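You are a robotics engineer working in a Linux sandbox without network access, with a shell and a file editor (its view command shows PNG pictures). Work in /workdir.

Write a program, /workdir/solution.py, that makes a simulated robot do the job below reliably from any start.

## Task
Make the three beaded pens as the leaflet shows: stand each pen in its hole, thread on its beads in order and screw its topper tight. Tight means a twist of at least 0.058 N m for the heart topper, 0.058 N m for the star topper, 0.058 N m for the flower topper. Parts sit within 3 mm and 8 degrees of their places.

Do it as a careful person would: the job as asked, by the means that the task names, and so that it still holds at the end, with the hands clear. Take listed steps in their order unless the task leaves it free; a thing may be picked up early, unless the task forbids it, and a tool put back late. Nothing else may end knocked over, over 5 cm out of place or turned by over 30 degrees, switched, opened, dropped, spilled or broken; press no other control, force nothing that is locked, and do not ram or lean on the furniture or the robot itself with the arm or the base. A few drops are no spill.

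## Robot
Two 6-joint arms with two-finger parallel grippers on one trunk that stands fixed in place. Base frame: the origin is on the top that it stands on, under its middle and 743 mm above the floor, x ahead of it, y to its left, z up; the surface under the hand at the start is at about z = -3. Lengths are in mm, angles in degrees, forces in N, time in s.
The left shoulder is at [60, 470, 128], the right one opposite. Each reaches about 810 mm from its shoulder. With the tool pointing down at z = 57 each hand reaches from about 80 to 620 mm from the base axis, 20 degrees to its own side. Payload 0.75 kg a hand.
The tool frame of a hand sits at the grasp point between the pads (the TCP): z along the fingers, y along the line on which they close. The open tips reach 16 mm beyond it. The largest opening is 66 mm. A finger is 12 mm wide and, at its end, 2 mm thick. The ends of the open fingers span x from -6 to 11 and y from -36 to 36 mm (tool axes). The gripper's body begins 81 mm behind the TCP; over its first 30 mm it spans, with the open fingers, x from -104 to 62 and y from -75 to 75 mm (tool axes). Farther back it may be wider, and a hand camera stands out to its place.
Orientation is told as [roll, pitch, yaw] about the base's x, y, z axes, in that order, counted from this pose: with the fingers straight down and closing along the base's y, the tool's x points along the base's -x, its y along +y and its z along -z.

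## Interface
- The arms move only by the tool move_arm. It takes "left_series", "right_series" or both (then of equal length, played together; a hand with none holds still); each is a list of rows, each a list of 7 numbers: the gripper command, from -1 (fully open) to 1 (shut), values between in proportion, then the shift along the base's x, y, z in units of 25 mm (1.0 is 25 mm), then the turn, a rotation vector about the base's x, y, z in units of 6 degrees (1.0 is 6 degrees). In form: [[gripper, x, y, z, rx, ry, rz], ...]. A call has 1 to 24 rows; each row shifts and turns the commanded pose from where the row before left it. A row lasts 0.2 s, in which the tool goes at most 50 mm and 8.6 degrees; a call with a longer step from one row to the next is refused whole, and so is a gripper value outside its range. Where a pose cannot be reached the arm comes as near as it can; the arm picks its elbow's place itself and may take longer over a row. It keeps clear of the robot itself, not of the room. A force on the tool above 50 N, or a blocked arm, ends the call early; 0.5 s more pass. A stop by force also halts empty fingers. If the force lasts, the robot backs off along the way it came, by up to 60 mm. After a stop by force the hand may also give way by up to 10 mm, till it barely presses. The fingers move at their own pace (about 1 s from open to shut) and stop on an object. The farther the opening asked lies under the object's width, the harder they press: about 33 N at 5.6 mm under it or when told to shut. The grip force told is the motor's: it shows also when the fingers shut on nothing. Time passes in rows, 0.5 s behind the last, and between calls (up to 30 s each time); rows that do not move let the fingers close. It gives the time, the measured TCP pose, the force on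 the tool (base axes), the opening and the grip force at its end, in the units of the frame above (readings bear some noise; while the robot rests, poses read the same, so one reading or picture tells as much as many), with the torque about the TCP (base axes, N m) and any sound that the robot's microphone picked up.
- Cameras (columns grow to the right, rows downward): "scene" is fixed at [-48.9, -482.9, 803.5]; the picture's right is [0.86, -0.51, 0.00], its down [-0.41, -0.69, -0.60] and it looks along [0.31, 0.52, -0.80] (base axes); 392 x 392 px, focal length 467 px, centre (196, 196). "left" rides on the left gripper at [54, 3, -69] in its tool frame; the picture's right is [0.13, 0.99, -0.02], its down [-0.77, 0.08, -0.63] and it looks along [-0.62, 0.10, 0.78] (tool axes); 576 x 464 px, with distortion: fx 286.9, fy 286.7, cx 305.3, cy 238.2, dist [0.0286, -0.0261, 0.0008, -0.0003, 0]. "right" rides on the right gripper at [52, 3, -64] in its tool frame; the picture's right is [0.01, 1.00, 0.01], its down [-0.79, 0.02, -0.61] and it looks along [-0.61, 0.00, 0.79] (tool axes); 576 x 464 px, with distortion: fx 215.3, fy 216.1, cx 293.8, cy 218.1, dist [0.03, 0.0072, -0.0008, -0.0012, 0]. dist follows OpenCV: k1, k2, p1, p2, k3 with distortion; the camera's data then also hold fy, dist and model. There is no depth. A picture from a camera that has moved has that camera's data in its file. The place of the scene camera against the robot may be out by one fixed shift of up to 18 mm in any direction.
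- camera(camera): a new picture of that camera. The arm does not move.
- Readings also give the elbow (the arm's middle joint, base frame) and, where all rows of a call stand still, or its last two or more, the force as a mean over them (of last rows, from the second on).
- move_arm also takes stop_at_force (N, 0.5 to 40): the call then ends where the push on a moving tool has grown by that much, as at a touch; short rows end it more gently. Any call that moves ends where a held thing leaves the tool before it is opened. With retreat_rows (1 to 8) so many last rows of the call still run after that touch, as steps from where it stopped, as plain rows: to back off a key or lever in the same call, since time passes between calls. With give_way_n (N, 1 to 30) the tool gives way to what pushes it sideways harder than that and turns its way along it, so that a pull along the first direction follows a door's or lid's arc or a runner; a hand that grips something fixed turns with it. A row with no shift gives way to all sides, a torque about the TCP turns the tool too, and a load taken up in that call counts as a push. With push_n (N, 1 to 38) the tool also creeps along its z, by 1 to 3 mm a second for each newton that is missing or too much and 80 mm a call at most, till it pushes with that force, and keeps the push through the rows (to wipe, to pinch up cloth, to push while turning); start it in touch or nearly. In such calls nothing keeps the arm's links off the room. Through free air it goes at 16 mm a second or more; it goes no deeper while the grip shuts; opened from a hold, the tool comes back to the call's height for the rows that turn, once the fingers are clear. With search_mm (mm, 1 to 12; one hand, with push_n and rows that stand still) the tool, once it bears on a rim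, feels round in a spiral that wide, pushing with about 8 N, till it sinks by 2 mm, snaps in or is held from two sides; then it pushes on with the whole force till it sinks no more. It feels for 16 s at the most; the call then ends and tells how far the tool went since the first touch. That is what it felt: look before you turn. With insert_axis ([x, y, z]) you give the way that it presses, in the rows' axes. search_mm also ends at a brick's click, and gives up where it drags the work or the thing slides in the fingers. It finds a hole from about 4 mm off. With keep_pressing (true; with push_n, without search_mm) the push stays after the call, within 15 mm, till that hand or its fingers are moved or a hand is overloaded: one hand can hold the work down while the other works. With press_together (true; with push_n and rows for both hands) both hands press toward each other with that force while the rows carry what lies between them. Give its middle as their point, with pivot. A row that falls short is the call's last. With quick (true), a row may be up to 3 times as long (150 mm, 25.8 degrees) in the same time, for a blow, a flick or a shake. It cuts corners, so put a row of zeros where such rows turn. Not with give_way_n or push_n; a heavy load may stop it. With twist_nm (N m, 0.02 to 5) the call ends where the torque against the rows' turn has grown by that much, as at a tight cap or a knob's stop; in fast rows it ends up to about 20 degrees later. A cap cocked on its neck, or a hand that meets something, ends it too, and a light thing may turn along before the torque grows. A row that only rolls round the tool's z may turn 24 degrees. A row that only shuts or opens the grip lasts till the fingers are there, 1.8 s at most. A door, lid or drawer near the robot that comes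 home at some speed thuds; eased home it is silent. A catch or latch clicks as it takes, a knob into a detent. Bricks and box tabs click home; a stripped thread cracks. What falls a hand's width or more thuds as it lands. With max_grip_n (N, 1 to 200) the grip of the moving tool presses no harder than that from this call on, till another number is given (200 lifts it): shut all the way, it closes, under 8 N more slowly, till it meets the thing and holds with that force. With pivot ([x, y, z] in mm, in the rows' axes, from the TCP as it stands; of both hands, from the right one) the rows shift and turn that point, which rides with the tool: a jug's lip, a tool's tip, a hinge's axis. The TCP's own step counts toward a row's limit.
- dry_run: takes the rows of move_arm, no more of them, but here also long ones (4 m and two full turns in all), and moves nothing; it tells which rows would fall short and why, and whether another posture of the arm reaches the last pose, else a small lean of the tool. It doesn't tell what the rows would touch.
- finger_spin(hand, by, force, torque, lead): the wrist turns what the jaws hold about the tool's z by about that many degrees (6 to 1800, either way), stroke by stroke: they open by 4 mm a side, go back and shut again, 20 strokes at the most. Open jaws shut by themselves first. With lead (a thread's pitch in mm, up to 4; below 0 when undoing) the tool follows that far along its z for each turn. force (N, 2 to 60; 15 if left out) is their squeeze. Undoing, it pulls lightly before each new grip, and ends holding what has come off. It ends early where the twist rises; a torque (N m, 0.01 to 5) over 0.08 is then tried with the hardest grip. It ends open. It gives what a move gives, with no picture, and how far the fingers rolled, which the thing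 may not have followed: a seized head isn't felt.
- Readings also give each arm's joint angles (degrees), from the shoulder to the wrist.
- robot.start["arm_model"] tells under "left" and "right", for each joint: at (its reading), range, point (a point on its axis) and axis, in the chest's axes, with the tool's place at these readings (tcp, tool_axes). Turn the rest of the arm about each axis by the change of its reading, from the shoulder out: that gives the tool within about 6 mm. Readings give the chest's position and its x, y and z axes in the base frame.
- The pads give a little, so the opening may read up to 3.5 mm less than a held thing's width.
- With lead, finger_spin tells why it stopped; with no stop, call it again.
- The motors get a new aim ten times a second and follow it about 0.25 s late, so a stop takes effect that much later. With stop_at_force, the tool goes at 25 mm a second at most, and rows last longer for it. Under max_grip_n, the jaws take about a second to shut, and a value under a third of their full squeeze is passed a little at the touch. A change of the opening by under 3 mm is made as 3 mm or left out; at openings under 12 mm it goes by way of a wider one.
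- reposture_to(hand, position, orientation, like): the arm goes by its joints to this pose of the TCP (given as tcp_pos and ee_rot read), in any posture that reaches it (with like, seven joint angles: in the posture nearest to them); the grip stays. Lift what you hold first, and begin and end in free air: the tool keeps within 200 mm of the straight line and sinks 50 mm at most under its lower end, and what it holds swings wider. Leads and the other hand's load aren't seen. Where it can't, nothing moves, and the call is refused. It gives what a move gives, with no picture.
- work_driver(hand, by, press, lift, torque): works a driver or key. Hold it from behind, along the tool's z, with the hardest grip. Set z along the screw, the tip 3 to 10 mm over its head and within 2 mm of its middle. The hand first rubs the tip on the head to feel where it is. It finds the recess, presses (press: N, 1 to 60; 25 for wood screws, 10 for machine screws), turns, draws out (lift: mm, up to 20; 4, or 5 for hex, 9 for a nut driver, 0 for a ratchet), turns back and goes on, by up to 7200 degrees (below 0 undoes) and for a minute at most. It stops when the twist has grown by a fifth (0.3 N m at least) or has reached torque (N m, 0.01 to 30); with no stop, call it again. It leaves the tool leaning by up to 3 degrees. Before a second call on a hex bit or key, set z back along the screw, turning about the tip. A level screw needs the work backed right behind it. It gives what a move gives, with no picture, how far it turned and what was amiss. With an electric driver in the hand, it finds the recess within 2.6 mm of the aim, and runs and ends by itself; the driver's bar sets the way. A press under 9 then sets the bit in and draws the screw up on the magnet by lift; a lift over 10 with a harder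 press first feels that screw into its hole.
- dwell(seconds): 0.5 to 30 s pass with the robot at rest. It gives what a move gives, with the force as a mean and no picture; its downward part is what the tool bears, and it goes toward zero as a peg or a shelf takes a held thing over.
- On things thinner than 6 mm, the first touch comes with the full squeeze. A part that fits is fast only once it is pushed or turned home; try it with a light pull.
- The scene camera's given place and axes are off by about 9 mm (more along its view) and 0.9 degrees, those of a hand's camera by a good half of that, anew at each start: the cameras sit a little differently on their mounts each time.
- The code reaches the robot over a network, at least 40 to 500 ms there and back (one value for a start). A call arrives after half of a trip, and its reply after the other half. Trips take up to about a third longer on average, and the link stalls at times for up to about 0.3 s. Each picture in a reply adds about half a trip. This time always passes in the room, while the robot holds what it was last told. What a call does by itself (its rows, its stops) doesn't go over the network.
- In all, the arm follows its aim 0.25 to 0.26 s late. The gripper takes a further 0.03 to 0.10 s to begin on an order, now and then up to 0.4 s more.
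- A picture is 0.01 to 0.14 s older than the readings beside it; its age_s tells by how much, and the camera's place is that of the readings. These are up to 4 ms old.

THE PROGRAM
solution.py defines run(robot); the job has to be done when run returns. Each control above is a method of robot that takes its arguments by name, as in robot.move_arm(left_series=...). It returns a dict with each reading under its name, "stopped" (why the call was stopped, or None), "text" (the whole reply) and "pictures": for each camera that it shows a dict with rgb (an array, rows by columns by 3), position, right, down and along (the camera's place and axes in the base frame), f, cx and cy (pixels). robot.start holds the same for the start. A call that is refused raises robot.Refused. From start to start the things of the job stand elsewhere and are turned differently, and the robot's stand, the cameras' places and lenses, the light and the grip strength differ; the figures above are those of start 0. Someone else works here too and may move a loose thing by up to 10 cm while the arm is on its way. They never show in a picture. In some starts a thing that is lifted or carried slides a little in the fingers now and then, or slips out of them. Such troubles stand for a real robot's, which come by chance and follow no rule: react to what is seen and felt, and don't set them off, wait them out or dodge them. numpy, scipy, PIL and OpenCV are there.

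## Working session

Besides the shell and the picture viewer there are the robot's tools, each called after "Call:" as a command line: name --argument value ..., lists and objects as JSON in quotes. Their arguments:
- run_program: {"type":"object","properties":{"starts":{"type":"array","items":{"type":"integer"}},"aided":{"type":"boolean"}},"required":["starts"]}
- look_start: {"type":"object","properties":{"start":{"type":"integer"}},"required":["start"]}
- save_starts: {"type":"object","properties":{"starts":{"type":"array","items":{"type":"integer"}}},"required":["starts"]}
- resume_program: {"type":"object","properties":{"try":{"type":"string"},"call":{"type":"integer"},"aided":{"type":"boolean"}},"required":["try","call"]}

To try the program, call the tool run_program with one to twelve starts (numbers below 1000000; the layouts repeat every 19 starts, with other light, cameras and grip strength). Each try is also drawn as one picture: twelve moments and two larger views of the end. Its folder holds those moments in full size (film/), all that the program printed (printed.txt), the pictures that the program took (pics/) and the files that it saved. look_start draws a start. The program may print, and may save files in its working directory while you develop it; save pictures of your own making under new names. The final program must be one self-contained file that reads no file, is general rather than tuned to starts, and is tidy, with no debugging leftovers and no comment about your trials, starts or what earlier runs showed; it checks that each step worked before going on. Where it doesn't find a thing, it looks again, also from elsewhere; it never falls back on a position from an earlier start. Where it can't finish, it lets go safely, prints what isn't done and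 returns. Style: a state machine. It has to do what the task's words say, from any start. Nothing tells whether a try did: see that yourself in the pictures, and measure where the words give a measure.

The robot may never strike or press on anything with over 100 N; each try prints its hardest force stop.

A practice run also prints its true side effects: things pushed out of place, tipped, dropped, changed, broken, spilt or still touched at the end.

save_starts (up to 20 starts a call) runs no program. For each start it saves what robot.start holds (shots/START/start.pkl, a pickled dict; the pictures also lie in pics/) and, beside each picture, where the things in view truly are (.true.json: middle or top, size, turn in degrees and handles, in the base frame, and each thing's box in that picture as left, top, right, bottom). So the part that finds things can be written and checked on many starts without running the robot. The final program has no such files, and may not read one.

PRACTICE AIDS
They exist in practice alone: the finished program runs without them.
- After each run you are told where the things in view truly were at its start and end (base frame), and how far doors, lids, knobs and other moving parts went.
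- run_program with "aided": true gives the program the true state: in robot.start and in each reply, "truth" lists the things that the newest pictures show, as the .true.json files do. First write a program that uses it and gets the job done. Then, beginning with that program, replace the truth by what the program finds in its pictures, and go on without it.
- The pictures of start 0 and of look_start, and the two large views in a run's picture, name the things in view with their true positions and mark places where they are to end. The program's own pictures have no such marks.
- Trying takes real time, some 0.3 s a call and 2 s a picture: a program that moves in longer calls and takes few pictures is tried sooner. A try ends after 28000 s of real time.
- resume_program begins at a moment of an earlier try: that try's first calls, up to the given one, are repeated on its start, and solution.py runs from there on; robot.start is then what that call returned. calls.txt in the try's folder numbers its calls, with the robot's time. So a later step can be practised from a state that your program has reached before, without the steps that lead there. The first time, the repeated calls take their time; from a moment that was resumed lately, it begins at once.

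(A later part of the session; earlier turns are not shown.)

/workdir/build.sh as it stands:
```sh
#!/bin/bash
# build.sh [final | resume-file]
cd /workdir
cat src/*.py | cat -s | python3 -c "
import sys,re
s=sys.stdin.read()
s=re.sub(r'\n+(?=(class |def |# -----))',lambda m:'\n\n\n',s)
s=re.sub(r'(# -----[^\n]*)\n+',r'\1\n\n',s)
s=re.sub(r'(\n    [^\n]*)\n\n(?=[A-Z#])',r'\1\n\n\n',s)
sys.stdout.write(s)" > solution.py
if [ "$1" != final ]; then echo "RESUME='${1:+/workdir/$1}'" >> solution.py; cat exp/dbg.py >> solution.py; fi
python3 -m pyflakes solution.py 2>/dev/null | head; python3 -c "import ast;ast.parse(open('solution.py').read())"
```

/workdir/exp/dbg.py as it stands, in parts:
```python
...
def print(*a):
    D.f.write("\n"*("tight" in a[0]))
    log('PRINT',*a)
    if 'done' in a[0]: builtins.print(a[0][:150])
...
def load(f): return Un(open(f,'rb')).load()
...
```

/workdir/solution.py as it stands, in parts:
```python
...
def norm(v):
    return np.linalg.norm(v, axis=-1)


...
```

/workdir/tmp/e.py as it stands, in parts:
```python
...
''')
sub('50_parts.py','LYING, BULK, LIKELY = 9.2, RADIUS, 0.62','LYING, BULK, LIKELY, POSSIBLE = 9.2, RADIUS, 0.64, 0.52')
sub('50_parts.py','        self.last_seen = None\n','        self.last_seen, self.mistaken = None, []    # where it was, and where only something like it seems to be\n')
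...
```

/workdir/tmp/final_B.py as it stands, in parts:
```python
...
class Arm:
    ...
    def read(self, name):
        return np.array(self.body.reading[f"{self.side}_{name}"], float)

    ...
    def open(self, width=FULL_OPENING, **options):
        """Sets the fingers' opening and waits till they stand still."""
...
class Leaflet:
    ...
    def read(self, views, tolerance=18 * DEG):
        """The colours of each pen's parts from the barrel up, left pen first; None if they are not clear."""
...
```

Call:
run_program --starts '[139,140,141,142]'

```text
start 139: the program ran to its end; ended at 2118 s after 1036 calls; force stops 0; side effects: none; picture: runs/057_start139/film.png
truly, at the start (base frame, mm): pink pen middle [300.0, 229.0, 18.0], turned -88.0 degrees; white bead middle [184.0, -141.0, 1.0], turned -29.0 degrees; red bead middle [398.0, -255.0, 13.0], turned 42.0 degrees; pink bead middle [318.0, -158.0, 13.0], turned -174.0 degrees; teal pen middle [298.0, 283.0, 18.0], turned -88.0 degrees; blue bead middle [166.0, -210.0, 1.0], turned -15.0 degrees; white bead middle [358.0, -202.0, 13.0], turned -154.0 degrees; teal bead middle [178.0, -78.0, 1.0], turned -21.0 degrees; purple pen middle [302.0, 176.0, 18.0], turned -88.0 degrees; yellow bead middle [462.0, -58.0, 1.0], turned 80.0 degrees; purple bead middle [206.0, -40.0, 1.0], turned 9.0 degrees; white bead middle [204.0, -248.0, 1.0], turned 159.0 degrees; heart topper middle [282.0, -93.0, 10.0], turned -91.0 degrees; star topper middle [169.0, 133.0, -2.0], turned 141.0 degrees; flower topper middle [119.0, 7.0, -2.0], turned -46.0 degrees; pen stand middle [333.0, 22.0, 26.0], turned -88.0 degrees
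truly, at the end (base frame, mm): pink pen middle [335.0, 90.0, 82.0], turned 133.0 degrees; white bead middle [335.0, 91.0, 103.0], turned 11.0 degrees; red bead middle [335.0, 92.0, 121.0], turned -93.0 degrees; pink bead middle [335.0, 92.0, 139.0], turned 121.0 degrees; teal pen middle [333.0, 20.0, 82.0], turned 178.0 degrees; blue bead middle [333.0, 21.0, 103.0], turned 51.0 degrees; white bead middle [332.0, 21.0, 121.0], turned -111.0 degrees; teal bead middle [332.0, 21.0, 139.0], turned 38.0 degrees; purple pen middle [335.0, -50.0, 82.0], turned 73.0 degrees; yellow bead middle [336.0, -50.0, 103.0], turned 75.0 degrees; purple bead middle [336.0, -51.0, 121.0], turned -15.0 degrees; white bead middle [337.0, -51.0, 139.0], turned 74.0 degrees; heart topper middle [335.0, 92.0, 165.0], turned -90.0 degrees; star topper middle [331.0, 21.0, 166.0], turned -89.0 degrees; flower topper middle [337.0, -52.0, 166.0], turned -87.0 degrees; blue towel middle [426.0, -463.0, 17.0], its own corners [[341.0, -414.0, -5.0], [411.0, -556.0, -5.0], [363.0, -551.0, 30.0], [530.0, -333.0, -5.0]], 25% lying open
the flower topper is tight at 0.13 N m
the star topper is tight at 0.13 N m
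the heart topper is tight at 0.14 N m
all three pens are done

start 140: the program ran to its end; ended at 2116 s after 1087 calls; force stops 0; side effects: none; picture: runs/057_start140/film.png
truly, at the start (base frame, mm): pink pen middle [237.0, 187.0, 25.0], turned -85.0 degrees; white bead middle [229.0, -146.0, 20.0], turned 63.0 degrees; red bead middle [421.0, -311.0, 8.0], turned -8.0 degrees; pink bead middle [114.0, -144.0, 8.0], turned -68.0 degrees; teal pen middle [233.0, 240.0, 25.0], turned -85.0 degrees; blue bead middle [174.0, -253.0, 8.0], turned -159.0 degrees; white bead middle [430.0, -128.0, 9.0], turned -149.0 degrees; teal bead middle [299.0, -350.0, 8.0], turned -19.0 degrees; purple pen middle [242.0, 133.0, 25.0], turned -85.0 degrees; yellow bead middle [382.0, -178.0, 20.0], turned -97.0 degrees; purple bead middle [280.0, -309.0, 20.0], turned -100.0 degrees; white bead middle [141.0, -190.0, 8.0], turned 89.0 degrees; heart topper middle [163.0, -67.0, 12.0], turned -106.0 degrees; star topper middle [212.0, 35.0, 17.0], turned 177.0 degrees; flower topper middle [199.0, -34.0, 30.0], turned 14.0 degrees; pen stand middle [281.0, -18.0, 33.0], turned -85.0 degrees
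truly, at the end (base frame, mm): pink pen middle [275.0, 50.0, 89.0], turned 127.0 degrees; white bead middle [274.0, 50.0, 109.0], turned 82.0 degrees; red bead middle [274.0, 50.0, 127.0], turned 94.0 degrees; pink bead middle [273.0, 50.0, 145.0], turned 6.0 degrees; teal pen middle [282.0, -20.0, 89.0], turned 158.0 degrees; blue bead middle [282.0, -21.0, 109.0], turned -81.0 degrees; white bead middle [282.0, -21.0, 127.0], turned -33.0 degrees; teal bead middle [282.0, -22.0, 145.0], turned 52.0 degrees; purple pen middle [287.0, -87.0, 89.0], turned -130.0 degrees; yellow bead middle [286.0, -87.0, 109.0], turned 25.0 degrees; purple bead middle [287.0, -87.0, 127.0], turned -8.0 degrees; white bead middle [286.0, -86.0, 145.0], turned 134.0 degrees; heart topper middle [272.0, 50.0, 171.0], turned 95.0 degrees; star topper middle [281.0, -23.0, 172.0], turned -85.0 degrees; flower topper middle [285.0, -86.0, 172.0], turned -86.0 degrees; blue towel middle [399.0, -497.0, 24.0], its own corners [[312.0, -452.0, 2.0], [389.0, -590.0, 2.0], [341.0, -588.0, 37.0], [496.0, -362.0, 2.0]], 25% lying open
the flower topper is tight at 0.13 N m
the star topper is tight at 0.14 N m
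the heart topper is tight at 0.13 N m
all three pens are done

start 141: the program ran to its end; ended at 2157 s after 1155 calls; force stops 0; side effects: none; picture: runs/057_start141/film.png
truly, at the start (base frame, mm): pink pen middle [295.0, 208.0, 22.0], turned -89.0 degrees; white bead middle [145.0, -68.0, 4.0], turned -57.0 degrees; red bead middle [464.0, -307.0, 4.0], turned -134.0 degrees; pink bead middle [188.0, -211.0, 4.0], turned 1.0 degrees; teal pen middle [295.0, 265.0, 22.0], turned -89.0 degrees; blue bead middle [218.0, -257.0, 17.0], turned 28.0 degrees; white bead middle [460.0, -5.0, 4.0], turned 156.0 degrees; teal bead middle [327.0, -272.0, 17.0], turned 137.0 degrees; purple pen middle [296.0, 150.0, 22.0], turned -89.0 degrees; yellow bead middle [415.0, -196.0, 17.0], turned -89.0 degrees; purple bead middle [194.0, -127.0, 4.0], turned 0.0 degrees; white bead middle [188.0, -46.0, 4.0], turned -109.0 degrees; heart topper middle [265.0, -220.0, 14.0], turned -169.0 degrees; star topper middle [106.0, 65.0, 1.0], turned 28.0 degrees; flower topper middle [252.0, -123.0, 14.0], turned 139.0 degrees; pen stand middle [326.0, -14.0, 30.0], turned -89.0 degrees
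truly, at the end (base frame, mm): pink pen middle [330.0, 57.0, 91.0], turned 82.0 degrees; white bead middle [331.0, -94.0, 151.0], turned -64.0 degrees; red bead middle [331.0, 58.0, 131.0], turned 81.0 degrees; pink bead middle [331.0, 59.0, 151.0], turned -163.0 degrees; teal pen middle [327.0, -18.0, 91.0], turned 179.0 degrees; blue bead middle [326.0, -18.0, 112.0], turned 73.0 degrees; white bead middle [330.0, 58.0, 112.0], turned 48.0 degrees; teal bead middle [325.0, -19.0, 151.0], turned 167.0 degrees; purple pen middle [330.0, -92.0, 91.0], turned -118.0 degrees; yellow bead middle [330.0, -93.0, 112.0], turned -97.0 degrees; purple bead middle [331.0, -93.0, 132.0], turned 82.0 degrees; white bead middle [326.0, -19.0, 131.0], turned -100.0 degrees; heart topper middle [332.0, 59.0, 179.0], turned -89.0 degrees; star topper middle [325.0, -19.0, 180.0], turned -89.0 degrees; flower topper middle [331.0, -95.0, 180.0], turned 90.0 degrees; teal t-shirt middle [401.0, 496.0, 30.0], its own corners (two of the hem, then the upper outer ends) [[320.0, 500.0, -4.0], [396.0, 519.0, -4.0], [418.0, 398.0, -5.0], [339.0, 569.0, -3.0]], the middle of its top edge [493.0, 444.0, -4.0], 17% lying open
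tighten: the flower topper is no longer where it was
the flower topper is tight at 0.14 N m
the star topper is tight at 0.13 N m
the heart topper is tight at 0.13 N m
all three pens are done

start 142: the program ran to its end; ended at 2013 s after 1080 calls; force stops 0; side effects: none; picture: runs/057_start142/film.png
truly, at the start (base frame, mm): pink pen middle [284.0, 238.0, 18.0], turned -89.0 degrees; white bead middle [152.0, -26.0, 1.0], turned -115.0 degrees; red bead middle [429.0, -258.0, 13.0], turned -42.0 degrees; pink bead middle [326.0, -279.0, 1.0], turned -129.0 degrees; teal pen middle [283.0, 292.0, 18.0], turned -89.0 degrees; blue bead middle [287.0, -191.0, 13.0], turned 129.0 degrees; white bead middle [427.0, -109.0, 13.0], turned 137.0 degrees; teal bead middle [190.0, -212.0, 1.0], turned -12.0 degrees; purple pen middle [286.0, 184.0, 18.0], turned -89.0 degrees; yellow bead middle [422.0, 116.0, 13.0], turned -14.0 degrees; purple bead middle [242.0, -32.0, 14.0], turned -96.0 degrees; white bead middle [164.0, -107.0, 1.0], turned 83.0 degrees; heart topper middle [234.0, -77.0, 10.0], turned -77.0 degrees; star topper middle [140.0, 95.0, -2.0], turned 19.0 degrees; flower topper middle [105.0, 4.0, -2.0], turned -15.0 degrees; pen stand middle [317.0, 29.0, 25.0], turned -89.0 degrees
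truly, at the end (base frame, mm): pink pen middle [314.0, 93.0, 82.0], turned 66.0 degrees; white bead middle [313.0, 93.0, 103.0], turned -124.0 degrees; red bead middle [312.0, 93.0, 121.0], turned -148.0 degrees; pink bead middle [312.0, 93.0, 139.0], turned 166.0 degrees; teal pen middle [319.0, 26.0, 82.0], turned 96.0 degrees; blue bead middle [320.0, 26.0, 103.0], turned -167.0 degrees; white bead middle [321.0, 26.0, 121.0], turned 145.0 degrees; teal bead middle [321.0, 26.0, 139.0], turned 38.0 degrees; purple pen middle [320.0, -43.0, 82.0], turned 104.0 degrees; yellow bead middle [319.0, -43.0, 103.0], turned -43.0 degrees; purple bead middle [318.0, -42.0, 121.0], turned -137.0 degrees; white bead middle [318.0, -42.0, 139.0], turned 78.0 degrees; heart topper middle [312.0, 92.0, 166.0], turned 93.0 degrees; star topper middle [322.0, 27.0, 167.0], turned 94.0 degrees; flower topper middle [317.0, -42.0, 167.0], turned 93.0 degrees; blue towel middle [409.0, -456.0, 17.0], its own corners [[325.0, -406.0, -5.0], [394.0, -549.0, -5.0], [346.0, -544.0, 30.0], [513.0, -326.0, -5.0]], 25% lying open
the flower topper is tight at 0.14 N m
the star topper is tight at 0.14 N m
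take: the heart topper is no longer where it was
the heart topper is tight at 0.14 N m
all three pens are done
```

```bash
cd /workdir; grep -n "SEATED\|RESTS" solution.py; uptime; ps aux --sort=-%cpu | head -4 | cut -c1-200; sed -n '/^class Topper/,/^# ------/p' solution.py | head -60; awk 'length>120' solution.py
```

```text
1591:    RESTS, SEATED = 4.0, 5.0    # how far the rod is in the socket before the thread takes, and at the end
1667:        return pen.riding(pen.LENGTH - self.RESTS) @ pose(about(2, np.arange(0, 180, 10) * DEG))
 20:35:12 up 1 day,  9:46,  0 users,  load average: 0.11, 0.06, 0.02
USER       PID %CPU %MEM    VSZ   RSS TTY      STAT START   TIME COMMAND
root         1  0.4  0.3  66872 14232 ?        S<Ll Jan04   9:35 /process_api --firecracker-init --addr 0.0.0.0:2024 --max-ws-buffer-size 32768 --block-local-connections --log-vsock-port 5002 --contro
root     14433  0.4  0.0      0     0 ?        I    16:42   0:59 [kdamond.0]
class Topper(Part):
    """The frame lies in the socket's mouth; its y axis is at right angles to the faces."""

    SOCKET, SOCKET_RADIUS, LYING = 8.5, 5.4, 6.0
    SPREAD = np.array([2.5, 2.5, 2.5, 0.2, 0.15, 0.15])
    PUSHED, ENOUGH, PLAY, SLANT = 6.0, 2.2, 2.2, 5 * DEG
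    WATCHED, WATCHED_FROM = (-3, 3, 10), 18
    RESTS, SEATED = 4.0, 5.0    # how far the rod is in the socket before the thread takes, and at the end
    # By colour: name, the face's outline, its middle and fold, and half the thickness.
    KINDS = {"red": ("heart", heart_shape(), 22.0, 1, 5.85),
             "yellow": ("star", star_shape(), 21.0, 5, 5.4),
             "orange": ("flower", flower_shape(), 22.5, 6, 5.4)}

    def __init__(self, colour, scale):
        super().__init__(colour, scale)
        self.name, self.corners, self.MIDDLE, self.FOLD, self.half_thickness = self.KINDS[colour]
        following = np.roll(self.corners, -1, 0)
        self.edge, self.tangents = (self.corners + following) / 2, unit(following - self.corners)
        self.normals = np.cross(self.tangents, EY)
        spokes = self.corners - self.MIDDLE * EZ
        self.bearings, self.reaches = np.arctan2(spokes[:, 0], spokes[:, 2]), norm(spokes)
        rim_balls = self.corners[::4] - 5 * unit(spokes[::4])
        self.BALLS = np.r_[ball_row(5.5 * EZ, self.MIDDLE * EZ, 5.8, 3), np.c_[rim_balls, [5.5] * len(rim_balls)]]

    def __str__(self):
        return f"{self.name} topper"

    def passes(self, eye, points):
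        """Whether the camera's rays through points pass the body by."""
        rays = eye - points
        slope = rays / np.where(np.abs(rays[..., 1:2]) < 1, 1, rays[..., 1:2])
        free = True
        for y in np.linspace(-1, 1, 4) * self.half_thickness:
            spot = points + slope * (y - points[..., 1:2]) - self.MIDDLE * EZ
            reach = np.interp(np.arctan2(spot[..., 0], spot[..., 2]), self.bearings, self.reaches, period=2 * np.pi)
            free = free & (np.hypot(spot[..., 0], spot[..., 2]) > reach)
        return free

    def body(self, eye):
        turned_to = dot(self.normals, eye - self.edge) > 0
        face = np.where(turned_to == (eye[..., 1] > 0), -1, 1)[..., None] * EY
        points = self.edge + face * self.half_thickness
        ends = ((turned_to != np.roll(turned_to, 1, -1)) & (self.reaches > 11) & (self.corners[:, 2] > 12)
                & (np.abs(unit(eye)[..., 1]) < 0.75))
        return [rim(eye, points, self.tangents, self.normals + face,
                    self.passes(eye, points + 0.8 * self.normals), self.colour),
                rim(eye, self.corners, EY, self.normals + np.roll(self.normals, 1, 0), ends, self.colour)]

    def metal(self, eye):
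        mouth = (dot(ring(12), eye) > 0) != (eye[..., 2] < 0)
        edges = [flanks(eye, np.linspace(1, self.SOCKET - 1.5, 4), self.SOCKET_RADIUS, "brass"),
                 circle(eye, 0, self.SOCKET_RADIUS, 12, -EZ, "brass").only(mouth)]
        return [edge.only(self.passes(eye, edge.points)) for edge in edges]

    def details(self, eye):
        points = self.edge + np.sign(eye[..., 1:2]) * EY * self.half_thickness
        seen = (dot(self.normals, unit(eye - self.edge)) > 0.25) & (np.abs(unit(eye)[..., 1]) > 0.3)
        return [rim(eye, points, self.tangents, self.normals, seen)]

    def resting(self, spot):
        holds = [Hold(self.at(self.MIDDLE + 1), self.frame[None, :3, 1], 2 * self.LYING * self.scale, np.zeros(1), 10.0)]
```

View /workdir/runs/057_start141/film.png

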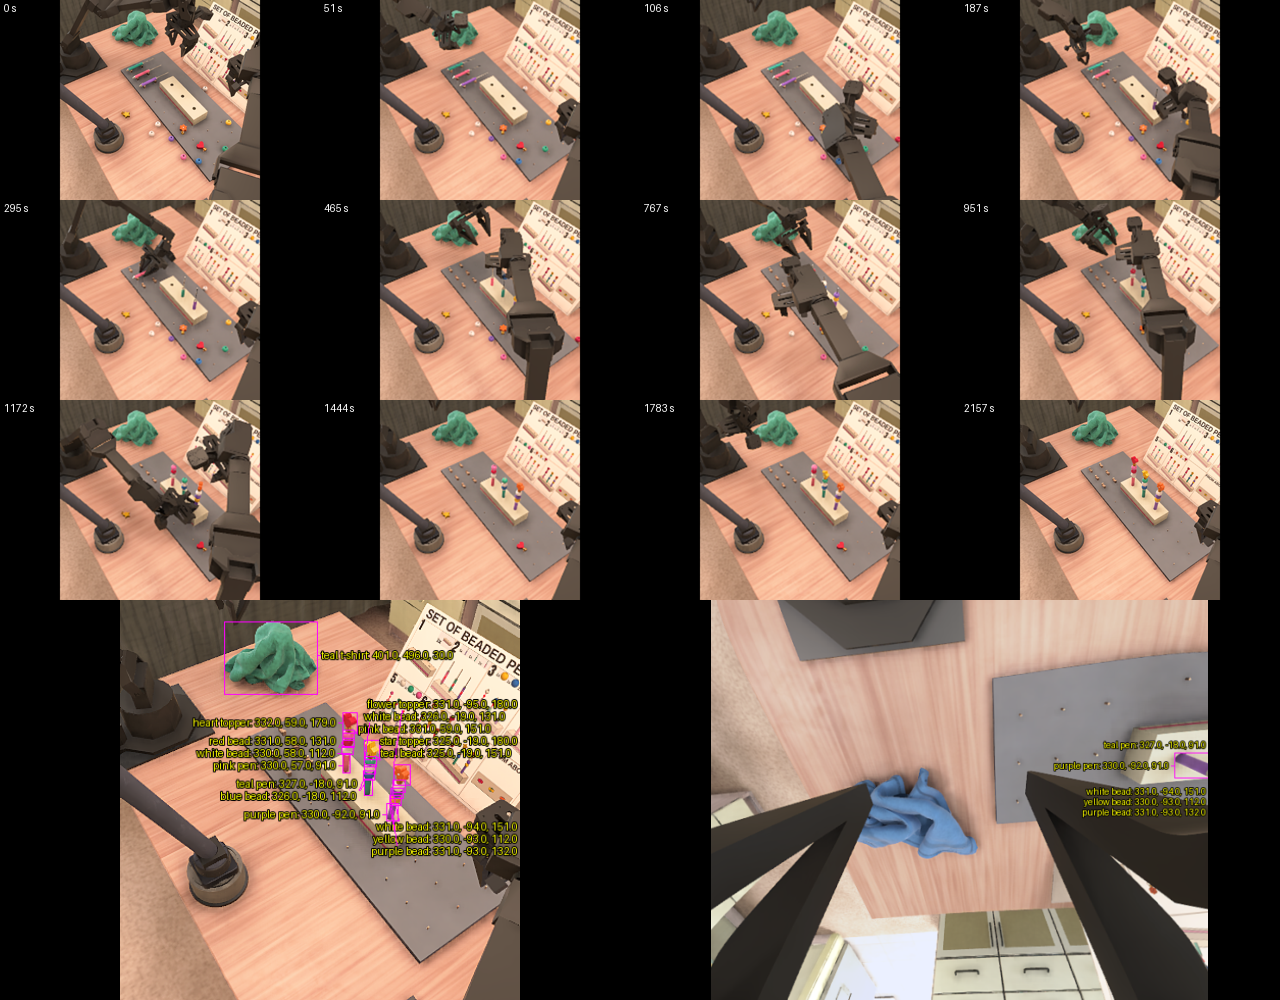

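```bash
cd /workdir && python3 - <<'E'
def sub(f,a,b):
    p='src/'+f; s=open(p).read(); assert s.count(a)==1,(f,a,s.count(a)); open(p,'w').write(s.replace(a,b))
sub('50_parts.py',"RESTS, SEATED = 4.0, 5.0    # how far the rod is in the socket before the thread takes, and at the end","RESTS = 4.0     # how far the rod is in the socket before the thread takes")
sub('50_parts.py',"2 * self.LYING * self.scale, np.zeros(1), 10.0)]","2 * self.LYING * self.scale,\n                      np.zeros(1), 10.0)]")
E
./build.sh final && diff tmp/final_B.py solution.py; cp solution.py tmp/final_C.py
```

```text
1591c1591
<     RESTS, SEATED = 4.0, 5.0    # how far the rod is in the socket before the thread takes, and at the end
---
>     RESTS = 4.0     # how far the rod is in the socket before the thread takes
1652c1652,1653
<         holds = [Hold(self.at(self.MIDDLE + 1), self.frame[None, :3, 1], 2 * self.LYING * self.scale, np.zeros(1), 10.0)]
---
>         holds = [Hold(self.at(self.MIDDLE + 1), self.frame[None, :3, 1], 2 * self.LYING * self.scale,
>                       np.zeros(1), 10.0)]
```

Call:
run_program --starts '[143,144,145,146,147,148]'

```text
start 143: the simulator could not run this start; take another

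start 144: the simulator could not run this start; take another

start 145: the simulator could not run this start; take another

start 146: the simulator could not run this start; take another

start 147: the simulator could not run this start; take another

start 148: the simulator could not run this start; take another
```

```bash
cd /workdir; df -h /workdir /tmp; df -i /workdir | tail -1; free -m; du -sh runs tmp shots /tmp/bash_jobs.* 2>/dev/null; ls runs | tail -8; ls -la runs/058* 2>/dev/null | head -30
```

```text
Filesystem      Size  Used Avail Use% Mounted on
/dev/vda        252G   15G   67G  19% /
/dev/vda        252G   15G   67G  19% /
/dev/vda       16777216 104998 16672218    1% /
               total        used        free      shared  buff/cache   available
Mem:            3984         411        3221          13         648        3573
Swap:              0           0           0
14G	runs
101M	tmp
87M	shots
20K	/tmp/bash_jobs.1000
057_start141
057_start142
058_start143
058_start144
058_start145
058_start146
058_start147
058_start148
runs/058_start143:
total 204
drwxr-xr-x   4 agent agent   4096 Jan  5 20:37 .
drwxr-xr-x 166 agent agent   4096 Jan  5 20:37 ..
drwxr-xr-x   2 agent agent  36864 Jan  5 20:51 .link
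drwxr-xr-x   2 agent agent  12288 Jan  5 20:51 pics
-rw-r--r--   1 agent agent     49 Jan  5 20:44 printed.txt
-rw-r--r--   1 agent agent 141063 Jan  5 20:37 solution.py

runs/058_start144:
total 204
drwxr-xr-x   4 agent agent   4096 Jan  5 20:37 .
drwxr-xr-x 166 agent agent   4096 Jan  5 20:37 ..
drwxr-xr-x   2 agent agent  36864 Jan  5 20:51 .link
drwxr-xr-x   2 agent agent  16384 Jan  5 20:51 pics
-rw-r--r--   1 agent agent      0 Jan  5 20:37 printed.txt
-rw-r--r--   1 agent agent 141063 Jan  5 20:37 solution.py

runs/058_start145:
total 200
drwxr-xr-x   4 agent agent   4096 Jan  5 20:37 .
drwxr-xr-x 166 agent agent   4096 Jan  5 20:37 ..
drwxr-xr-x   2 agent agent  36864 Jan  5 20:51 .link
drwxr-xr-x   2 agent agent  12288 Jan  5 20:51 pics
-rw-r--r--   1 agent agent      0 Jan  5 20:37 printed.txt
-rw-r--r--   1 agent agent 141063 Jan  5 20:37 solution.py

runs/058_start146:
total 212
drwxr-xr-x   4 agent agent   4096 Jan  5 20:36 .
```

Call:
run_program --starts '[162,163,164,165,166,167]'

```text
start 162: the program ran to its end; ended at 2222 s after 1166 calls; force stops 0; side effects: none; picture: runs/059_start162/film.png
truly, at the start (base frame, mm): pink pen middle [330.0, 246.0, 22.0], turned -92.0 degrees; white bead middle [240.0, -238.0, 17.0], turned 31.0 degrees; pink bead middle [219.0, 3.0, 4.0], turned -84.0 degrees; teal pen middle [331.0, 300.0, 22.0], turned -92.0 degrees; blue bead middle [202.0, -101.0, 4.0], turned -137.0 degrees; white bead middle [441.0, 82.0, 17.0], turned -117.0 degrees; teal bead middle [347.0, -206.0, 17.0], turned -178.0 degrees; purple pen middle [328.0, 192.0, 22.0], turned -92.0 degrees; yellow bead middle [451.0, -89.0, 17.0], turned -116.0 degrees; purple bead middle [203.0, -162.0, 4.0], turned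 164.0 degrees; white bead middle [321.0, -149.0, 17.0], turned -97.0 degrees; heart topper middle [342.0, -108.0, 14.0], turned -124.0 degrees; star topper middle [168.0, 135.0, 1.0], turned 75.0 degrees; flower topper middle [131.0, 41.0, 1.0], turned 59.0 degrees; pen stand middle [351.0, 34.0, 29.0], turned -92.0 degrees; pen kit board middle [351.0, 34.0, 8.0], turned -92.0 degrees
truly, at the end (base frame, mm): pink pen middle [351.0, 108.0, 86.0], turned -162.0 degrees; white bead middle [347.0, -33.0, 144.0], turned 43.0 degrees; red bead middle [353.0, 109.0, 125.0], turned -170.0 degrees; pink bead middle [353.0, 108.0, 144.0], turned -39.0 degrees; teal pen middle [348.0, 37.0, 86.0], turned 100.0 degrees; blue bead middle [348.0, 37.0, 107.0], turned -117.0 degrees; white bead middle [352.0, 108.0, 107.0], turned -60.0 degrees; teal bead middle [346.0, 36.0, 144.0], turned 134.0 degrees; purple pen middle [349.0, -32.0, 86.0], turned 120.0 degrees; yellow bead middle [348.0, -33.0, 107.0], turned -114.0 degrees; purple bead middle [347.0, -33.0, 125.0], turned -164.0 degrees; white bead middle [346.0, 37.0, 125.0], turned -65.0 degrees; heart topper middle [354.0, 109.0, 170.0], turned 87.0 degrees; star topper middle [345.0, 36.0, 171.0], turned 92.0 degrees; flower topper middle [346.0, -34.0, 171.0], turned 92.0 degrees; blue towel middle [417.0, -455.0, 20.0], its own corners [[335.0, -401.0, -2.0], [397.0, -547.0, -2.0], [349.0, -539.0, 33.0], [528.0, -331.0, -2.0]], 25% lying open
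the flower topper is tight at 0.15 N m
the star topper is tight at 0.14 N m
the heart topper is tight at 0.18 N m
all three pens are done

start 163: the program ran to its end; ended at 2128 s after 1154 calls; force stops 0; side effects: none; picture: runs/059_start163/film.png
truly, at the start (base frame, mm): pink pen middle [317.0, 185.0, 20.0], turned -88.0 degrees; white bead middle [298.0, -200.0, 15.0], turned 3.0 degrees; red bead middle [448.0, -249.0, 15.0], turned -75.0 degrees; pink bead middle [201.0, -193.0, 3.0], turned 106.0 degrees; purple pen middle [318.0, 132.0, 20.0], turned -89.0 degrees; blue bead middle [197.0, -109.0, 3.0], turned 164.0 degrees; white bead middle [474.0, -16.0, 3.0], turned -68.0 degrees; purple bead middle [349.0, -343.0, 3.0], turned -77.0 degrees; teal pen middle [316.0, 237.0, 20.0], turned -89.0 degrees; yellow bead middle [420.0, -42.0, 15.0], turned -172.0 degrees; teal bead middle [225.0, -229.0, 3.0], turned 4.0 degrees; white bead middle [339.0, -260.0, 15.0], turned -141.0 degrees; heart topper middle [268.0, -120.0, 12.0], turned 57.0 degrees; star topper middle [95.0, 74.0, 0.0], turned 72.0 degrees; flower topper middle [273.0, -60.0, 12.0], turned -94.0 degrees; pen stand middle [349.0, -16.0, 27.0], turned -89.0 degrees
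truly, at the end (base frame, mm): pink pen middle [348.0, 49.0, 82.0], turned -152.0 degrees; white bead middle [349.0, -17.0, 119.0], turned -47.0 degrees; red bead middle [346.0, 50.0, 119.0], turned 9.0 degrees; pink bead middle [345.0, 50.0, 137.0], turned -148.0 degrees; purple pen middle [349.0, -18.0, 82.0], turned 94.0 degrees; blue bead middle [349.0, -17.0, 102.0], turned 129.0 degrees; white bead middle [347.0, 50.0, 102.0], turned -128.0 degrees; purple bead middle [348.0, -17.0, 137.0], turned -92.0 degrees; teal pen middle [353.0, -86.0, 82.0], turned -64.0 degrees; yellow bead middle [353.0, -87.0, 102.0], turned -97.0 degrees; teal bead middle [353.0, -87.0, 119.0], turned 71.0 degrees; white bead middle [354.0, -88.0, 137.0], turned -58.0 degrees; heart topper middle [345.0, 50.0, 162.0], turned 91.0 degrees; star topper middle [347.0, -16.0, 163.0], turned -88.0 degrees; flower topper middle [354.0, -89.0, 163.0], turned 92.0 degrees; blue towel middle [439.0, -502.0, 19.0], its own corners [[355.0, -452.0, -3.0], [424.0, -594.0, -3.0], [377.0, -589.0, 32.0], [544.0, -372.0, -3.0]], 25% lying open
the flower topper is tight at 0.14 N m
the star topper is tight at 0.13 N m
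the heart topper is tight at 0.13 N m
all three pens are done

start 164: the program ran to its end; ended at 2433 s after 1138 calls; force stops 0; side effects: none; picture: runs/059_start164/film.png
truly, at the start (base frame, mm): pink pen middle [281.0, 217.0, 19.0], turned -88.0 degrees; white bead middle [238.0, -96.0, 15.0], turned -64.0 degrees; red bead middle [363.0, -290.0, 3.0], turned 26.0 degrees; pink bead middle [195.0, -131.0, 3.0], turned 1.0 degrees; purple pen middle [282.0, 165.0, 19.0], turned -88.0 degrees; blue bead middle [252.0, -159.0, 15.0], turned -96.0 degrees; white bead middle [440.0, -224.0, 3.0], turned 64.0 degrees; purple bead middle [166.0, -255.0, 3.0], turned -81.0 degrees; teal pen middle [279.0, 268.0, 19.0], turned -88.0 degrees; yellow bead middle [407.0, -112.0, 15.0], turned -69.0 degrees; teal bead middle [145.0, -113.0, 3.0], turned -126.0 degrees; white bead middle [266.0, -226.0, 15.0], turned 179.0 degrees; heart topper middle [221.0, -25.0, 12.0], turned -176.0 degrees; star topper middle [154.0, 129.0, 0.0], turned -139.0 degrees; flower topper middle [121.0, -16.0, 0.0], turned 103.0 degrees; pen stand middle [312.0, 18.0, 26.0], turned -88.0 degrees
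truly, at the end (base frame, mm): pink pen middle [311.0, 82.0, 81.0], turned 120.0 degrees; white bead middle [310.0, 82.0, 100.0], turned -49.0 degrees; red bead middle [310.0, 83.0, 117.0], turned -129.0 degrees; pink bead middle [309.0, 83.0, 135.0], turned -99.0 degrees; purple pen middle [314.0, 16.0, 81.0], turned -159.0 degrees; blue bead middle [313.0, 16.0, 100.0], turned -27.0 degrees; white bead middle [317.0, -48.0, 135.0], turned -95.0 degrees; purple bead middle [312.0, 16.0, 135.0], turned -114.0 degrees; teal pen middle [317.0, -49.0, 81.0], turned 43.0 degrees; yellow bead middle [317.0, -48.0, 100.0], turned -149.0 degrees; teal bead middle [317.0, -48.0, 117.0], turned 166.0 degrees; white bead middle [313.0, 16.0, 117.0], turned -81.0 degrees; heart topper middle [309.0, 83.0, 160.0], turned -89.0 degrees; star topper middle [311.0, 17.0, 161.0], turned 92.0 degrees; flower topper middle [316.0, -47.0, 161.0], turned 93.0 degrees; teal t-shirt middle [378.0, 530.0, 29.0], its own corners (two of the hem, then the upper outer ends) [[297.0, 532.0, -4.0], [372.0, 553.0, -5.0], [397.0, 432.0, -5.0], [315.0, 601.0, -3.0]], the middle of its top edge [471.0, 480.0, -4.0], 17% lying open
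the flower topper is tight at 0.13 N m
the star topper is tight at 0.14 N m
the heart topper is tight at 0.14 N m
all three pens are done

start 165: the program ran to its end; ended at 2508 s after 1249 calls; force stops 0; side effects: none; picture: runs/059_start165/film.png
truly, at the start (base frame, mm): pink pen middle [301.0, 97.0, 19.0], turned -89.0 degrees; white bead middle [182.0, -347.0, 4.0], turned -160.0 degrees; red bead middle [457.0, -361.0, 4.0], turned -95.0 degrees; pink bead middle [193.0, -108.0, 4.0], turned 0.0 degrees; purple pen middle [302.0, 47.0, 19.0], turned -89.0 degrees; blue bead middle [185.0, -208.0, 4.0], turned 1.0 degrees; white bead middle [409.0, -44.0, 15.0], turned 66.0 degrees; purple bead middle [156.0, -113.0, 4.0], turned 169.0 degrees; teal pen middle [300.0, 147.0, 19.0], turned -89.0 degrees; yellow bead middle [453.0, -178.0, 4.0], turned 93.0 degrees; teal bead middle [200.0, -274.0, 4.0], turned 7.0 degrees; white bead middle [297.0, -278.0, 15.0], turned 36.0 degrees; heart topper middle [137.0, -147.0, 1.0], turned -2.0 degrees; star topper middle [156.0, 44.0, 1.0], turned 134.0 degrees; flower topper middle [262.0, -115.0, 12.0], turned 170.0 degrees; pen stand middle [331.0, -95.0, 26.0], turned -89.0 degrees
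truly, at the end (base frame, mm): pink pen middle [324.0, -49.0, 79.0], turned -84.0 degrees; white bead middle [306.0, -176.0, 131.0], turned -51.0 degrees; red bead middle [325.0, -50.0, 114.0], turned -47.0 degrees; pink bead middle [326.0, -50.0, 131.0], turned 16.0 degrees; purple pen middle [317.0, -112.0, 79.0], turned 63.0 degrees; blue bead middle [317.0, -112.0, 97.0], turned -83.0 degrees; white bead middle [325.0, -50.0, 97.0], turned 99.0 degrees; purple bead middle [318.0, -111.0, 131.0], turned 77.0 degrees; teal pen middle [308.0, -176.0, 79.0], turned 118.0 degrees; yellow bead middle [307.0, -175.0, 97.0], turned -52.0 degrees; teal bead middle [306.0, -176.0, 114.0], turned -44.0 degrees; white bead middle [318.0, -111.0, 114.0], turned -23.0 degrees; heart topper middle [326.0, -50.0, 156.0], turned -100.0 degrees; star topper middle [318.0, -111.0, 156.0], turned 85.0 degrees; flower topper middle [305.0, -176.0, 156.0], turned -97.0 degrees; teal t-shirt middle [398.0, 417.0, 30.0], its own corners (two of the hem, then the upper outer ends) [[317.0, 419.0, -3.0], [392.0, 439.0, -4.0], [416.0, 319.0, -4.0], [335.0, 488.0, -2.0]], the middle of its top edge [491.0, 366.0, -3.0], 17% lying open
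the flower topper is tight at 0.14 N m
the star topper is tight at 0.10 N m
tighten: the heart topper is no longer where it was
tighten: the heart topper is no longer where it was
tighten: the heart topper is no longer where it was
tighten: the heart topper is no longer where it was
tighten: the heart topper is no longer where it was
tighten: the heart topper is no longer where it was
tighten: the heart topper is no longer where it was
tighten: the heart topper is no longer where it was
tighten: the heart topper is no longer where it was
the heart topper is tight at 0.14 N m
face: the stand is not where it was
all three pens are done

start 166: the program ran to its end; ended at 2357 s after 1111 calls; force stops 0; side effects: none; picture: runs/059_start166/film.png
truly, at the start (base frame, mm): pink pen middle [283.0, 235.0, 23.0], turned -94.0 degrees; white bead middle [110.0, -85.0, 7.0], turned -139.0 degrees; red bead middle [410.0, -216.0, 7.0], turned 179.0 degrees; pink bead middle [148.0, -142.0, 7.0], turned 33.0 degrees; teal pen middle [286.0, 286.0, 23.0], turned -94.0 degrees; blue bead middle [195.0, 23.0, 18.0], turned 46.0 degrees; white bead middle [354.0, -185.0, 18.0], turned 60.0 degrees; teal bead middle [281.0, -298.0, 7.0], turned 138.0 degrees; purple pen middle [280.0, 184.0, 23.0], turned -94.0 degrees; yellow bead middle [425.0, 21.0, 7.0], turned 33.0 degrees; purple bead middle [156.0, -193.0, 7.0], turned 29.0 degrees; white bead middle [190.0, -168.0, 18.0], turned -113.0 degrees; heart topper middle [272.0, -180.0, 15.0], turned -82.0 degrees; star topper middle [79.0, 149.0, 4.0], turned -60.0 degrees; flower topper middle [117.0, -30.0, 4.0], turned 108.0 degrees; pen stand middle [296.0, 36.0, 30.0], turned -94.0 degrees
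truly, at the end (base frame, mm): pink pen middle [300.0, 102.0, 84.0], turned 99.0 degrees; white bead middle [300.0, 102.0, 103.0], turned -90.0 degrees; red bead middle [300.0, 103.0, 120.0], turned 65.0 degrees; pink bead middle [148.0, -142.0, 7.0], turned 33.0 degrees; teal pen middle [296.0, 36.0, 84.0], turned 90.0 degrees; blue bead middle [297.0, 36.0, 103.0], turned -41.0 degrees; white bead middle [296.0, 36.0, 120.0], turned 39.0 degrees; teal bead middle [296.0, 37.0, 138.0], turned -148.0 degrees; purple pen middle [294.0, -31.0, 84.0], turned 101.0 degrees; yellow bead middle [295.0, -31.0, 103.0], turned 69.0 degrees; purple bead middle [295.0, -31.0, 120.0], turned 51.0 degrees; white bead middle [296.0, -32.0, 137.0], turned -134.0 degrees; heart topper middle [272.0, -180.0, 15.0], turned -82.0 degrees; star topper middle [296.0, 37.0, 163.0], turned 87.0 degrees; flower topper middle [297.0, -32.0, 163.0], turned -94.0 degrees; blue towel middle [344.0, -456.0, 23.0], its own corners [[265.0, -399.0, 1.0], [321.0, -547.0, 1.0], [274.0, -537.0, 36.0], [460.0, -336.0, 1.0]], 25% lying open
locate: the blue bead has to be looked for anew
locate: the pink bead has to be looked for anew
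seek: the pink bead is nowhere to be seen
check: the pink bead is not in its place
seek: the pink bead is nowhere to be seen
check: the pink bead is not in its place
seek: the right arm has been held back
seek: the right arm has been held back
locate: the right arm has been held back
locate: the right arm has been held back
locate: the pink bead has to be looked for anew
seek: the pink bead is nowhere to be seen
the flower topper is tight at 0.13 N m
the star topper is tight at 0.14 N m
not done: fit the pink bead, fit the heart topper, tighten the heart topper, turn the heart topper to the front

start 167: the program ran to its end; ended at 2251 s after 1098 calls; force stops 0; side effects: none; picture: runs/059_start167/film.png
truly, at the start (base frame, mm): pink pen middle [227.0, 187.0, 17.0], turned -85.0 degrees; white bead middle [247.0, -280.0, 12.0], turned -56.0 degrees; red bead middle [426.0, -301.0, 0.0], turned 132.0 degrees; pink bead middle [110.0, -40.0, 0.0], turned 78.0 degrees; teal pen middle [223.0, 238.0, 17.0], turned -85.0 degrees; blue bead middle [194.0, -222.0, 12.0], turned -140.0 degrees; white bead middle [376.0, -142.0, 12.0], turned 99.0 degrees; teal bead middle [288.0, -209.0, 12.0], turned -83.0 degrees; purple pen middle [232.0, 135.0, 17.0], turned -85.0 degrees; yellow bead middle [415.0, -199.0, 0.0], turned -76.0 degrees; purple bead middle [294.0, -249.0, 12.0], turned -84.0 degrees; white bead middle [103.0, -141.0, 0.0], turned 12.0 degrees; heart topper middle [196.0, -132.0, 9.0], turned 8.0 degrees; star topper middle [99.0, 120.0, -3.0], turned 44.0 degrees; flower topper middle [212.0, -181.0, 9.0], turned -91.0 degrees; pen stand middle [271.0, -11.0, 24.0], turned -85.0 degrees
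truly, at the end (base frame, mm): pink pen middle [262.0, 57.0, 78.0], turned 104.0 degrees; white bead middle [276.0, -72.0, 133.0], turned -12.0 degrees; red bead middle [260.0, 57.0, 116.0], turned -177.0 degrees; pink bead middle [260.0, 57.0, 133.0], turned 76.0 degrees; teal pen middle [268.0, -10.0, 78.0], turned 154.0 degrees; blue bead middle [267.0, -10.0, 98.0], turned -74.0 degrees; white bead middle [261.0, 57.0, 98.0], turned 115.0 degrees; teal bead middle [266.0, -10.0, 133.0], turned -24.0 degrees; purple pen middle [276.0, -74.0, 78.0], turned 94.0 degrees; yellow bead middle [276.0, -73.0, 98.0], turned -71.0 degrees; purple bead middle [276.0, -73.0, 116.0], turned 179.0 degrees; white bead middle [267.0, -10.0, 116.0], turned 57.0 degrees; heart topper middle [260.0, 57.0, 158.0], turned 95.0 degrees; star topper middle [265.0, -10.0, 159.0], turned -85.0 degrees; flower topper middle [276.0, -72.0, 159.0], turned 95.0 degrees; teal t-shirt middle [305.0, 504.0, 27.0], its own corners (two of the hem, then the upper outer ends) [[224.0, 501.0, -7.0], [298.0, 526.0, -7.0], [330.0, 407.0, -7.0], [238.0, 571.0, -6.0]], the middle of its top edge [401.0, 459.0, -7.0], 17% lying open
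the flower topper is tight at 0.14 N m
the star topper is tight at 0.14 N m
the heart topper is tight at 0.14 N m
all three pens are done
```

```bash
cd /workdir; python3 - <<'E'
import cv2,numpy as np,glob,json,os
def crops(run,P,lo,hi,maxd,size,n):
    out=[]
    for f in sorted(glob.glob(f'runs/{run}/pics/*.png'),key=lambda f:int(os.path.basename(f).split('_')[0])):
        k=int(os.path.basename(f).split('_')[0])
        if not lo<=k<=hi or 'scene' in f: continue
        j=json.load(open(f[:-3]+'json')); R=np.array([j['right'],j['down'],j['along']]); c=R@(np.array(P)-j['position'])
        if c[2]<30 or np.linalg.norm(c)>maxd: continue
        fx=j.get('f',j.get('fx')); u,v=j['cx']+fx*c[0]/c[2],j['cy']+fx*c[1]/c[2]
        if abs(u-j['cx'])>90 or not 40<v<420: continue
        im=cv2.resize(cv2.getRectSubPix(cv2.imread(f),(size,size),(u,v)),(240,240),interpolation=cv2.INTER_CUBIC)
        out.append(cv2.putText(im,os.path.basename(f)[:-4],(3,14),0,.5,(0,255,0),1))
    print(run,len(out)); out=out[:n]
    return out+[np.zeros((240,240,3),np.uint8)]*(n-len(out))
a=crops('059_start166',[148,-142,7],400,2000,300,130,12)+crops('059_start165',[328,-40,158],950,2000,135,170,12)
cv2.imwrite('tmp/m.png',np.vstack([np.hstack(a[i:i+6]) for i in range(0,24,6)]))
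E
sed -n '/^class Part/,/^class Seat/p' solution.py | sed -n '18,200p'; sed -n '/def tune_colours/,/^# ---/p' solution.py
```

```text
059_start166 21
059_start165 12

    def __init__(self, colour, scale):
        self.colour, self.scale, self.frame = colour, scale, None
        self.fitted_in = None   # the seat that it is on
        self.last_seen, self.mistaken = None, []    # where it was, and where only something like it seems to be

    def __str__(self):
        return f"{self.colour} {type(self).__name__.lower()}"

    @property
    def axis(self):
        return self.frame[:3, 2]

    @property
    def middle(self):
        return self.at(self.MIDDLE)

    def at(self, height, frame=None):
        return apply(self.frame if frame is None else frame, EZ * height * self.scale)

    def balls(self, frame=None):
        return moved_balls(self.frame if frame is None else frame, self.BALLS * self.scale)

    def body(self, eye):
        """The outer edges of its coloured body, in its own frame and size."""
        raise NotImplementedError

    def metal(self, eye):
        """The outer edges of its metal piece."""
        return []

    def details(self, eye):
        """Further edges that help a close fit."""
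        return []

    def marks(self, eye):
        """The edges by which it is recognised."""
        return self.body(eye)

    def outline(self, frames, view, pieces=None):
        eye = eye_in(frames, self.scale, view)
        edges = [edge for piece in pieces or (self.body, self.metal, self.details) for edge in piece(eye)]
        return Outline.joined(edges).placed(frames, self.scale)

    def nudged(self, frames, values):
        """Frames shifted, and turned about the part's middle."""
        middle = pose(place=EZ * self.MIDDLE * self.scale)
        return nudged(frames @ middle, values) @ inverse(middle)

    def resting(self, spot):
        """The ways in which it may rest with its middle over a spot of a surface."""
        axes = about(2, np.arange(0, 360, 15) * DEG) @ about(0, 90 * DEG)
        return pose(axes, spot + (EZ * self.LYING - axes[..., 2] * self.MIDDLE) * self.scale)

    def propped(self, spot):
        """The rarer ways: on an edge, or leaning on something."""
        return self.resting(spot + 5 * EZ)

    def set_on(self, axes, spot):
        """Frames with some axes in which it touches a surface, its middle over a spot of it."""
        frames = pose(axes, -axes[..., 2] * self.MIDDLE * self.scale)
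        return shifted(frames, spot - EZ * np.min(self.balls(frames) @ [0, 0, 1, -1], -1, keepdims=True))

    def holds(self):
        """The ways to pinch it as it lies."""
        raise NotImplementedError

    def ways_up(self):
        """The frames that describe it equally well."""
        return [self.frame]

    def laid_flat(self):
        """Its axes after the least turn with which it rests on a level surface."""
        raise NotImplementedError

    def axis_seen(self, views):
        """Whether the views show which way it points."""
        return self.match(self.frame, views, 1.3, self.metal) > 0.42

    def aspect(self, toward):
        """How poorly a camera in each of some directions would show how it lies."""
        return rising(50)(toward)

    def seated(self, seat):
        """The frames that it may have on a seat."""
        raise NotImplementedError

    def squared(self, hold):
        """Its frame in the tool's once the pads have pressed it straight."""
        return hold

    def lose(self):
        self.last_seen = self.last_seen if self.frame is None else self.middle
        self.frame = self.fitted_in = None

    def match(self, frames, views, step=1.3, piece=None):
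        """For each of some frames, how well the views show it, or one piece of it, there; 0 to 1."""
        total, count = 0.0, 0.0
        for view in views:
            points, outward, seen, paints = self.outline(frames, view, [piece or self.marks])
            offset = outward * max(step, 1.7 * view.grain(points.reshape(-1, 3)[0]))
            inner, outer = view.colours(view.project(points - offset)), view.colours(view.project(points + offset))
            score = view.likeness(inner, paints) * (0.2 + 0.8 * ramp(contrast(inner, outer), 0.08, 0.12))
            score = score * (1 - 0.6 * view.likeness(outer, paints) * (paints > PAINT["white"]))
            visible = view.sees(points)
            total = total + np.sum(seen * np.where(visible, score, 0.1), -1)
            count = count + np.sum(seen * np.where(visible, 1, 0.3), -1)
        return total / np.maximum(count, 1)

    def traced(self, frame, view):
        """How much of the body's outline a view shows in any colour, for gloss may pale its paint."""
        edges = self.outline(frame, view, [self.body])
        return Fit([view], lambda *_: Outline.of(*edges[:3]), [1], [1.5]).share

    def distinct(self, frames, count):
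        """The first few frames that differ clearly from each other."""
        balls, chosen, left = self.balls(frames), [], np.arange(len(frames))
        while len(left) and len(chosen) < count:
            chosen.append(left[0])
            left = left[norm(balls[left] - balls[left[0]]).max(-1) > 6]
        return frames[chosen]

    def search(self, frames, views, spread, doubt=no_doubt):
        """The frames near some first guesses that suit the body best, by a narrowing random search."""
        rng = np.random.default_rng(0)
        frames = self.distinct(frames[np.argsort(doubt(frames) - self.match(frames, views, 2.2))], 6)
        for narrowing in 0.62 ** np.arange(5):
            steps = rng.normal(size=(len(frames), 30, 6)) * spread * narrowing
            steps[:, 0] = 0
            tried = self.nudged(np.repeat(frames, 30, 0), steps.reshape(-1, 6))
            scores = (self.match(tried, views, max(2.2 * narrowing, 0.9)) - doubt(tried)).reshape(-1, 30)
            frames = tried[np.arange(len(frames)) * 30 + scores.argmax(1)][np.argsort(-scores.max(1))]
        return self.distinct(frames, 2)

    def fitted(self, frame, views, spread, pieces=None):
        """A frame after a fit to the edges, and how well it then suits the views."""
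        fit = Fit(views, lambda values, view: self.outline(self.nudged(frame, values), view, pieces),
                  spread, (3, 2, 1.5))
        frame = self.nudged(frame, fit.values)
        return frame, float(np.sqrt(fit.share * self.match(frame, views)))

    def righted(self, frame, views):
        """Of the frames in which the body looks the same, the one that suits the rest of the part."""
        twins = self.nudged(frame, np.outer(np.arange(self.FOLD), [0, 0, 0, 0, 2 * np.pi / self.FOLD, 0]))
        places = [self.outline(twin, views[0], [self.metal]).points.mean(0) for twin in twins]
        return twins[np.argmax([self.match(twin, best_views(views, place, 5), 1.3, self.metal)
                                for twin, place in zip(twins, places)])]

    def found(self, guesses, views):
        """Its frame near some first guesses, and how well that suits the views."""
        close = best_views(views, self.at(self.MIDDLE, guesses[0]), 4)
        if not close:
            return guesses[0], 0.0
        frame, score = max((self.fitted(frame, close, self.SPREAD, [self.body])
                            for frame in self.search(guesses, close, self.SPREAD)), key=lambda result: result[1])
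        return self.fitted(self.righted(frame, views), close, self.SPREAD) if score > 0.3 else (frame, score)

    def refound(self, views, spread, guesses=None, doubt=no_doubt):
        """Its frame after a small move, and how well that suits the views. doubt tells what speaks against frames."""
        stayed = self.fitted(self.frame, views, spread)
        starts = self.search(self.frame[None] if guesses is None else guesses, views, spread, doubt)
        return max([stayed, *(self.fitted(frame, views, spread) for frame in starts)],
                   key=lambda result: result[1] - doubt(result[0]) + 0.02 * (result is stayed))


class Seat(Part):
    def tune_colours(self, arm, views):
        """Sets a camera's gains to show the board as a middle grey, and its paints to differ from the table."""
        spots = self.spot(np.random.default_rng(0).uniform(-1, 1, (900, 3)) * [190, 380, 0])
        spots[:, 2] = self.floor(spots)
        views = [view for view in views if view.arm is arm]
        colours = np.array([view.colours(view.project(spots)) for view in views]) / arm.gains
        seen = np.array([view.shows(view.project(spots)) & ~self.hides(view.place, spots) for view in views])
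        board, table = (np.median(colours[seen & (spots[:, 2] == level)], 0) for level in (self.board, self.table))
        arm.gains, arm.clarity = (0.5 / board).astype(np.float32), 1 - 0.7 * ramp(board.max(), 190, 60)
        arm.table_colour = table * arm.gains
        hue, saturation, _ = hsv(arm.table_colour)
        for paint in WOODY_PAINTS:
            middle, tolerance, pale = arm.palette[paint, :3]
            if abs((hue - middle + 180) % 360 - 180) < tolerance + 5:
                arm.palette[paint, 2] = max(pale, saturation + 0.08)

    def level(self):
        """Takes the stand's top as level. Returns the small turn that this means for all else."""
        change = turned(np.eye(4), swing(self.frame[:3, 2], EZ), self.frame[:3, 3])
        self.frame, self.board_frame = change @ self.frame, change @ self.board_frame
        return change

    @property
    def top(self):
        return self.frame[2, 3]

    @property
    def board(self):
        return self.top - STAND_HEIGHT * self.scale

    @property
    def table(self):
        return self.board - BOARD_HEIGHT * self.scale

    def spot(self, local):
        return apply(self.frame, np.multiply(local, self.scale))

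    def local(self, points):
        return apply(inverse(self.frame), points) / self.scale

    def stand_box(self, margin=0.0):
        half = np.r_[STAND_HALF, STAND_HEIGHT] * self.scale
        return self.frame @ pose(place=-EZ * half[2]), half + margin

    def board_box(self):
        return self.board_frame @ pose(place=-EZ * 50), np.r_[BOARD_HALF * self.scale, 50]

    def pin_balls(self):
        pins = np.concatenate([ball_row([x, y, 2], [x, y, 8.5], 1.6, 3) for x, y in BOARD_PINS])
        return moved_balls(self.board_frame, pins * self.scale)

    def hides(self, eye, points):
        return Room(boxes=[self.stand_box(2)]).hides(eye, points)

    def floor(self, points):
        """The height of the surface at the places of points."""
        over = [np.all(np.abs(apply(inverse(frame), points)[..., :2]) < half * self.scale, -1)
                for frame, half in ((self.frame, STAND_HALF), (self.board_frame, BOARD_HALF))]
        return np.select(over, [self.top, self.board], self.table)


# --------------------------------------------------------------------------- the leaflet
```

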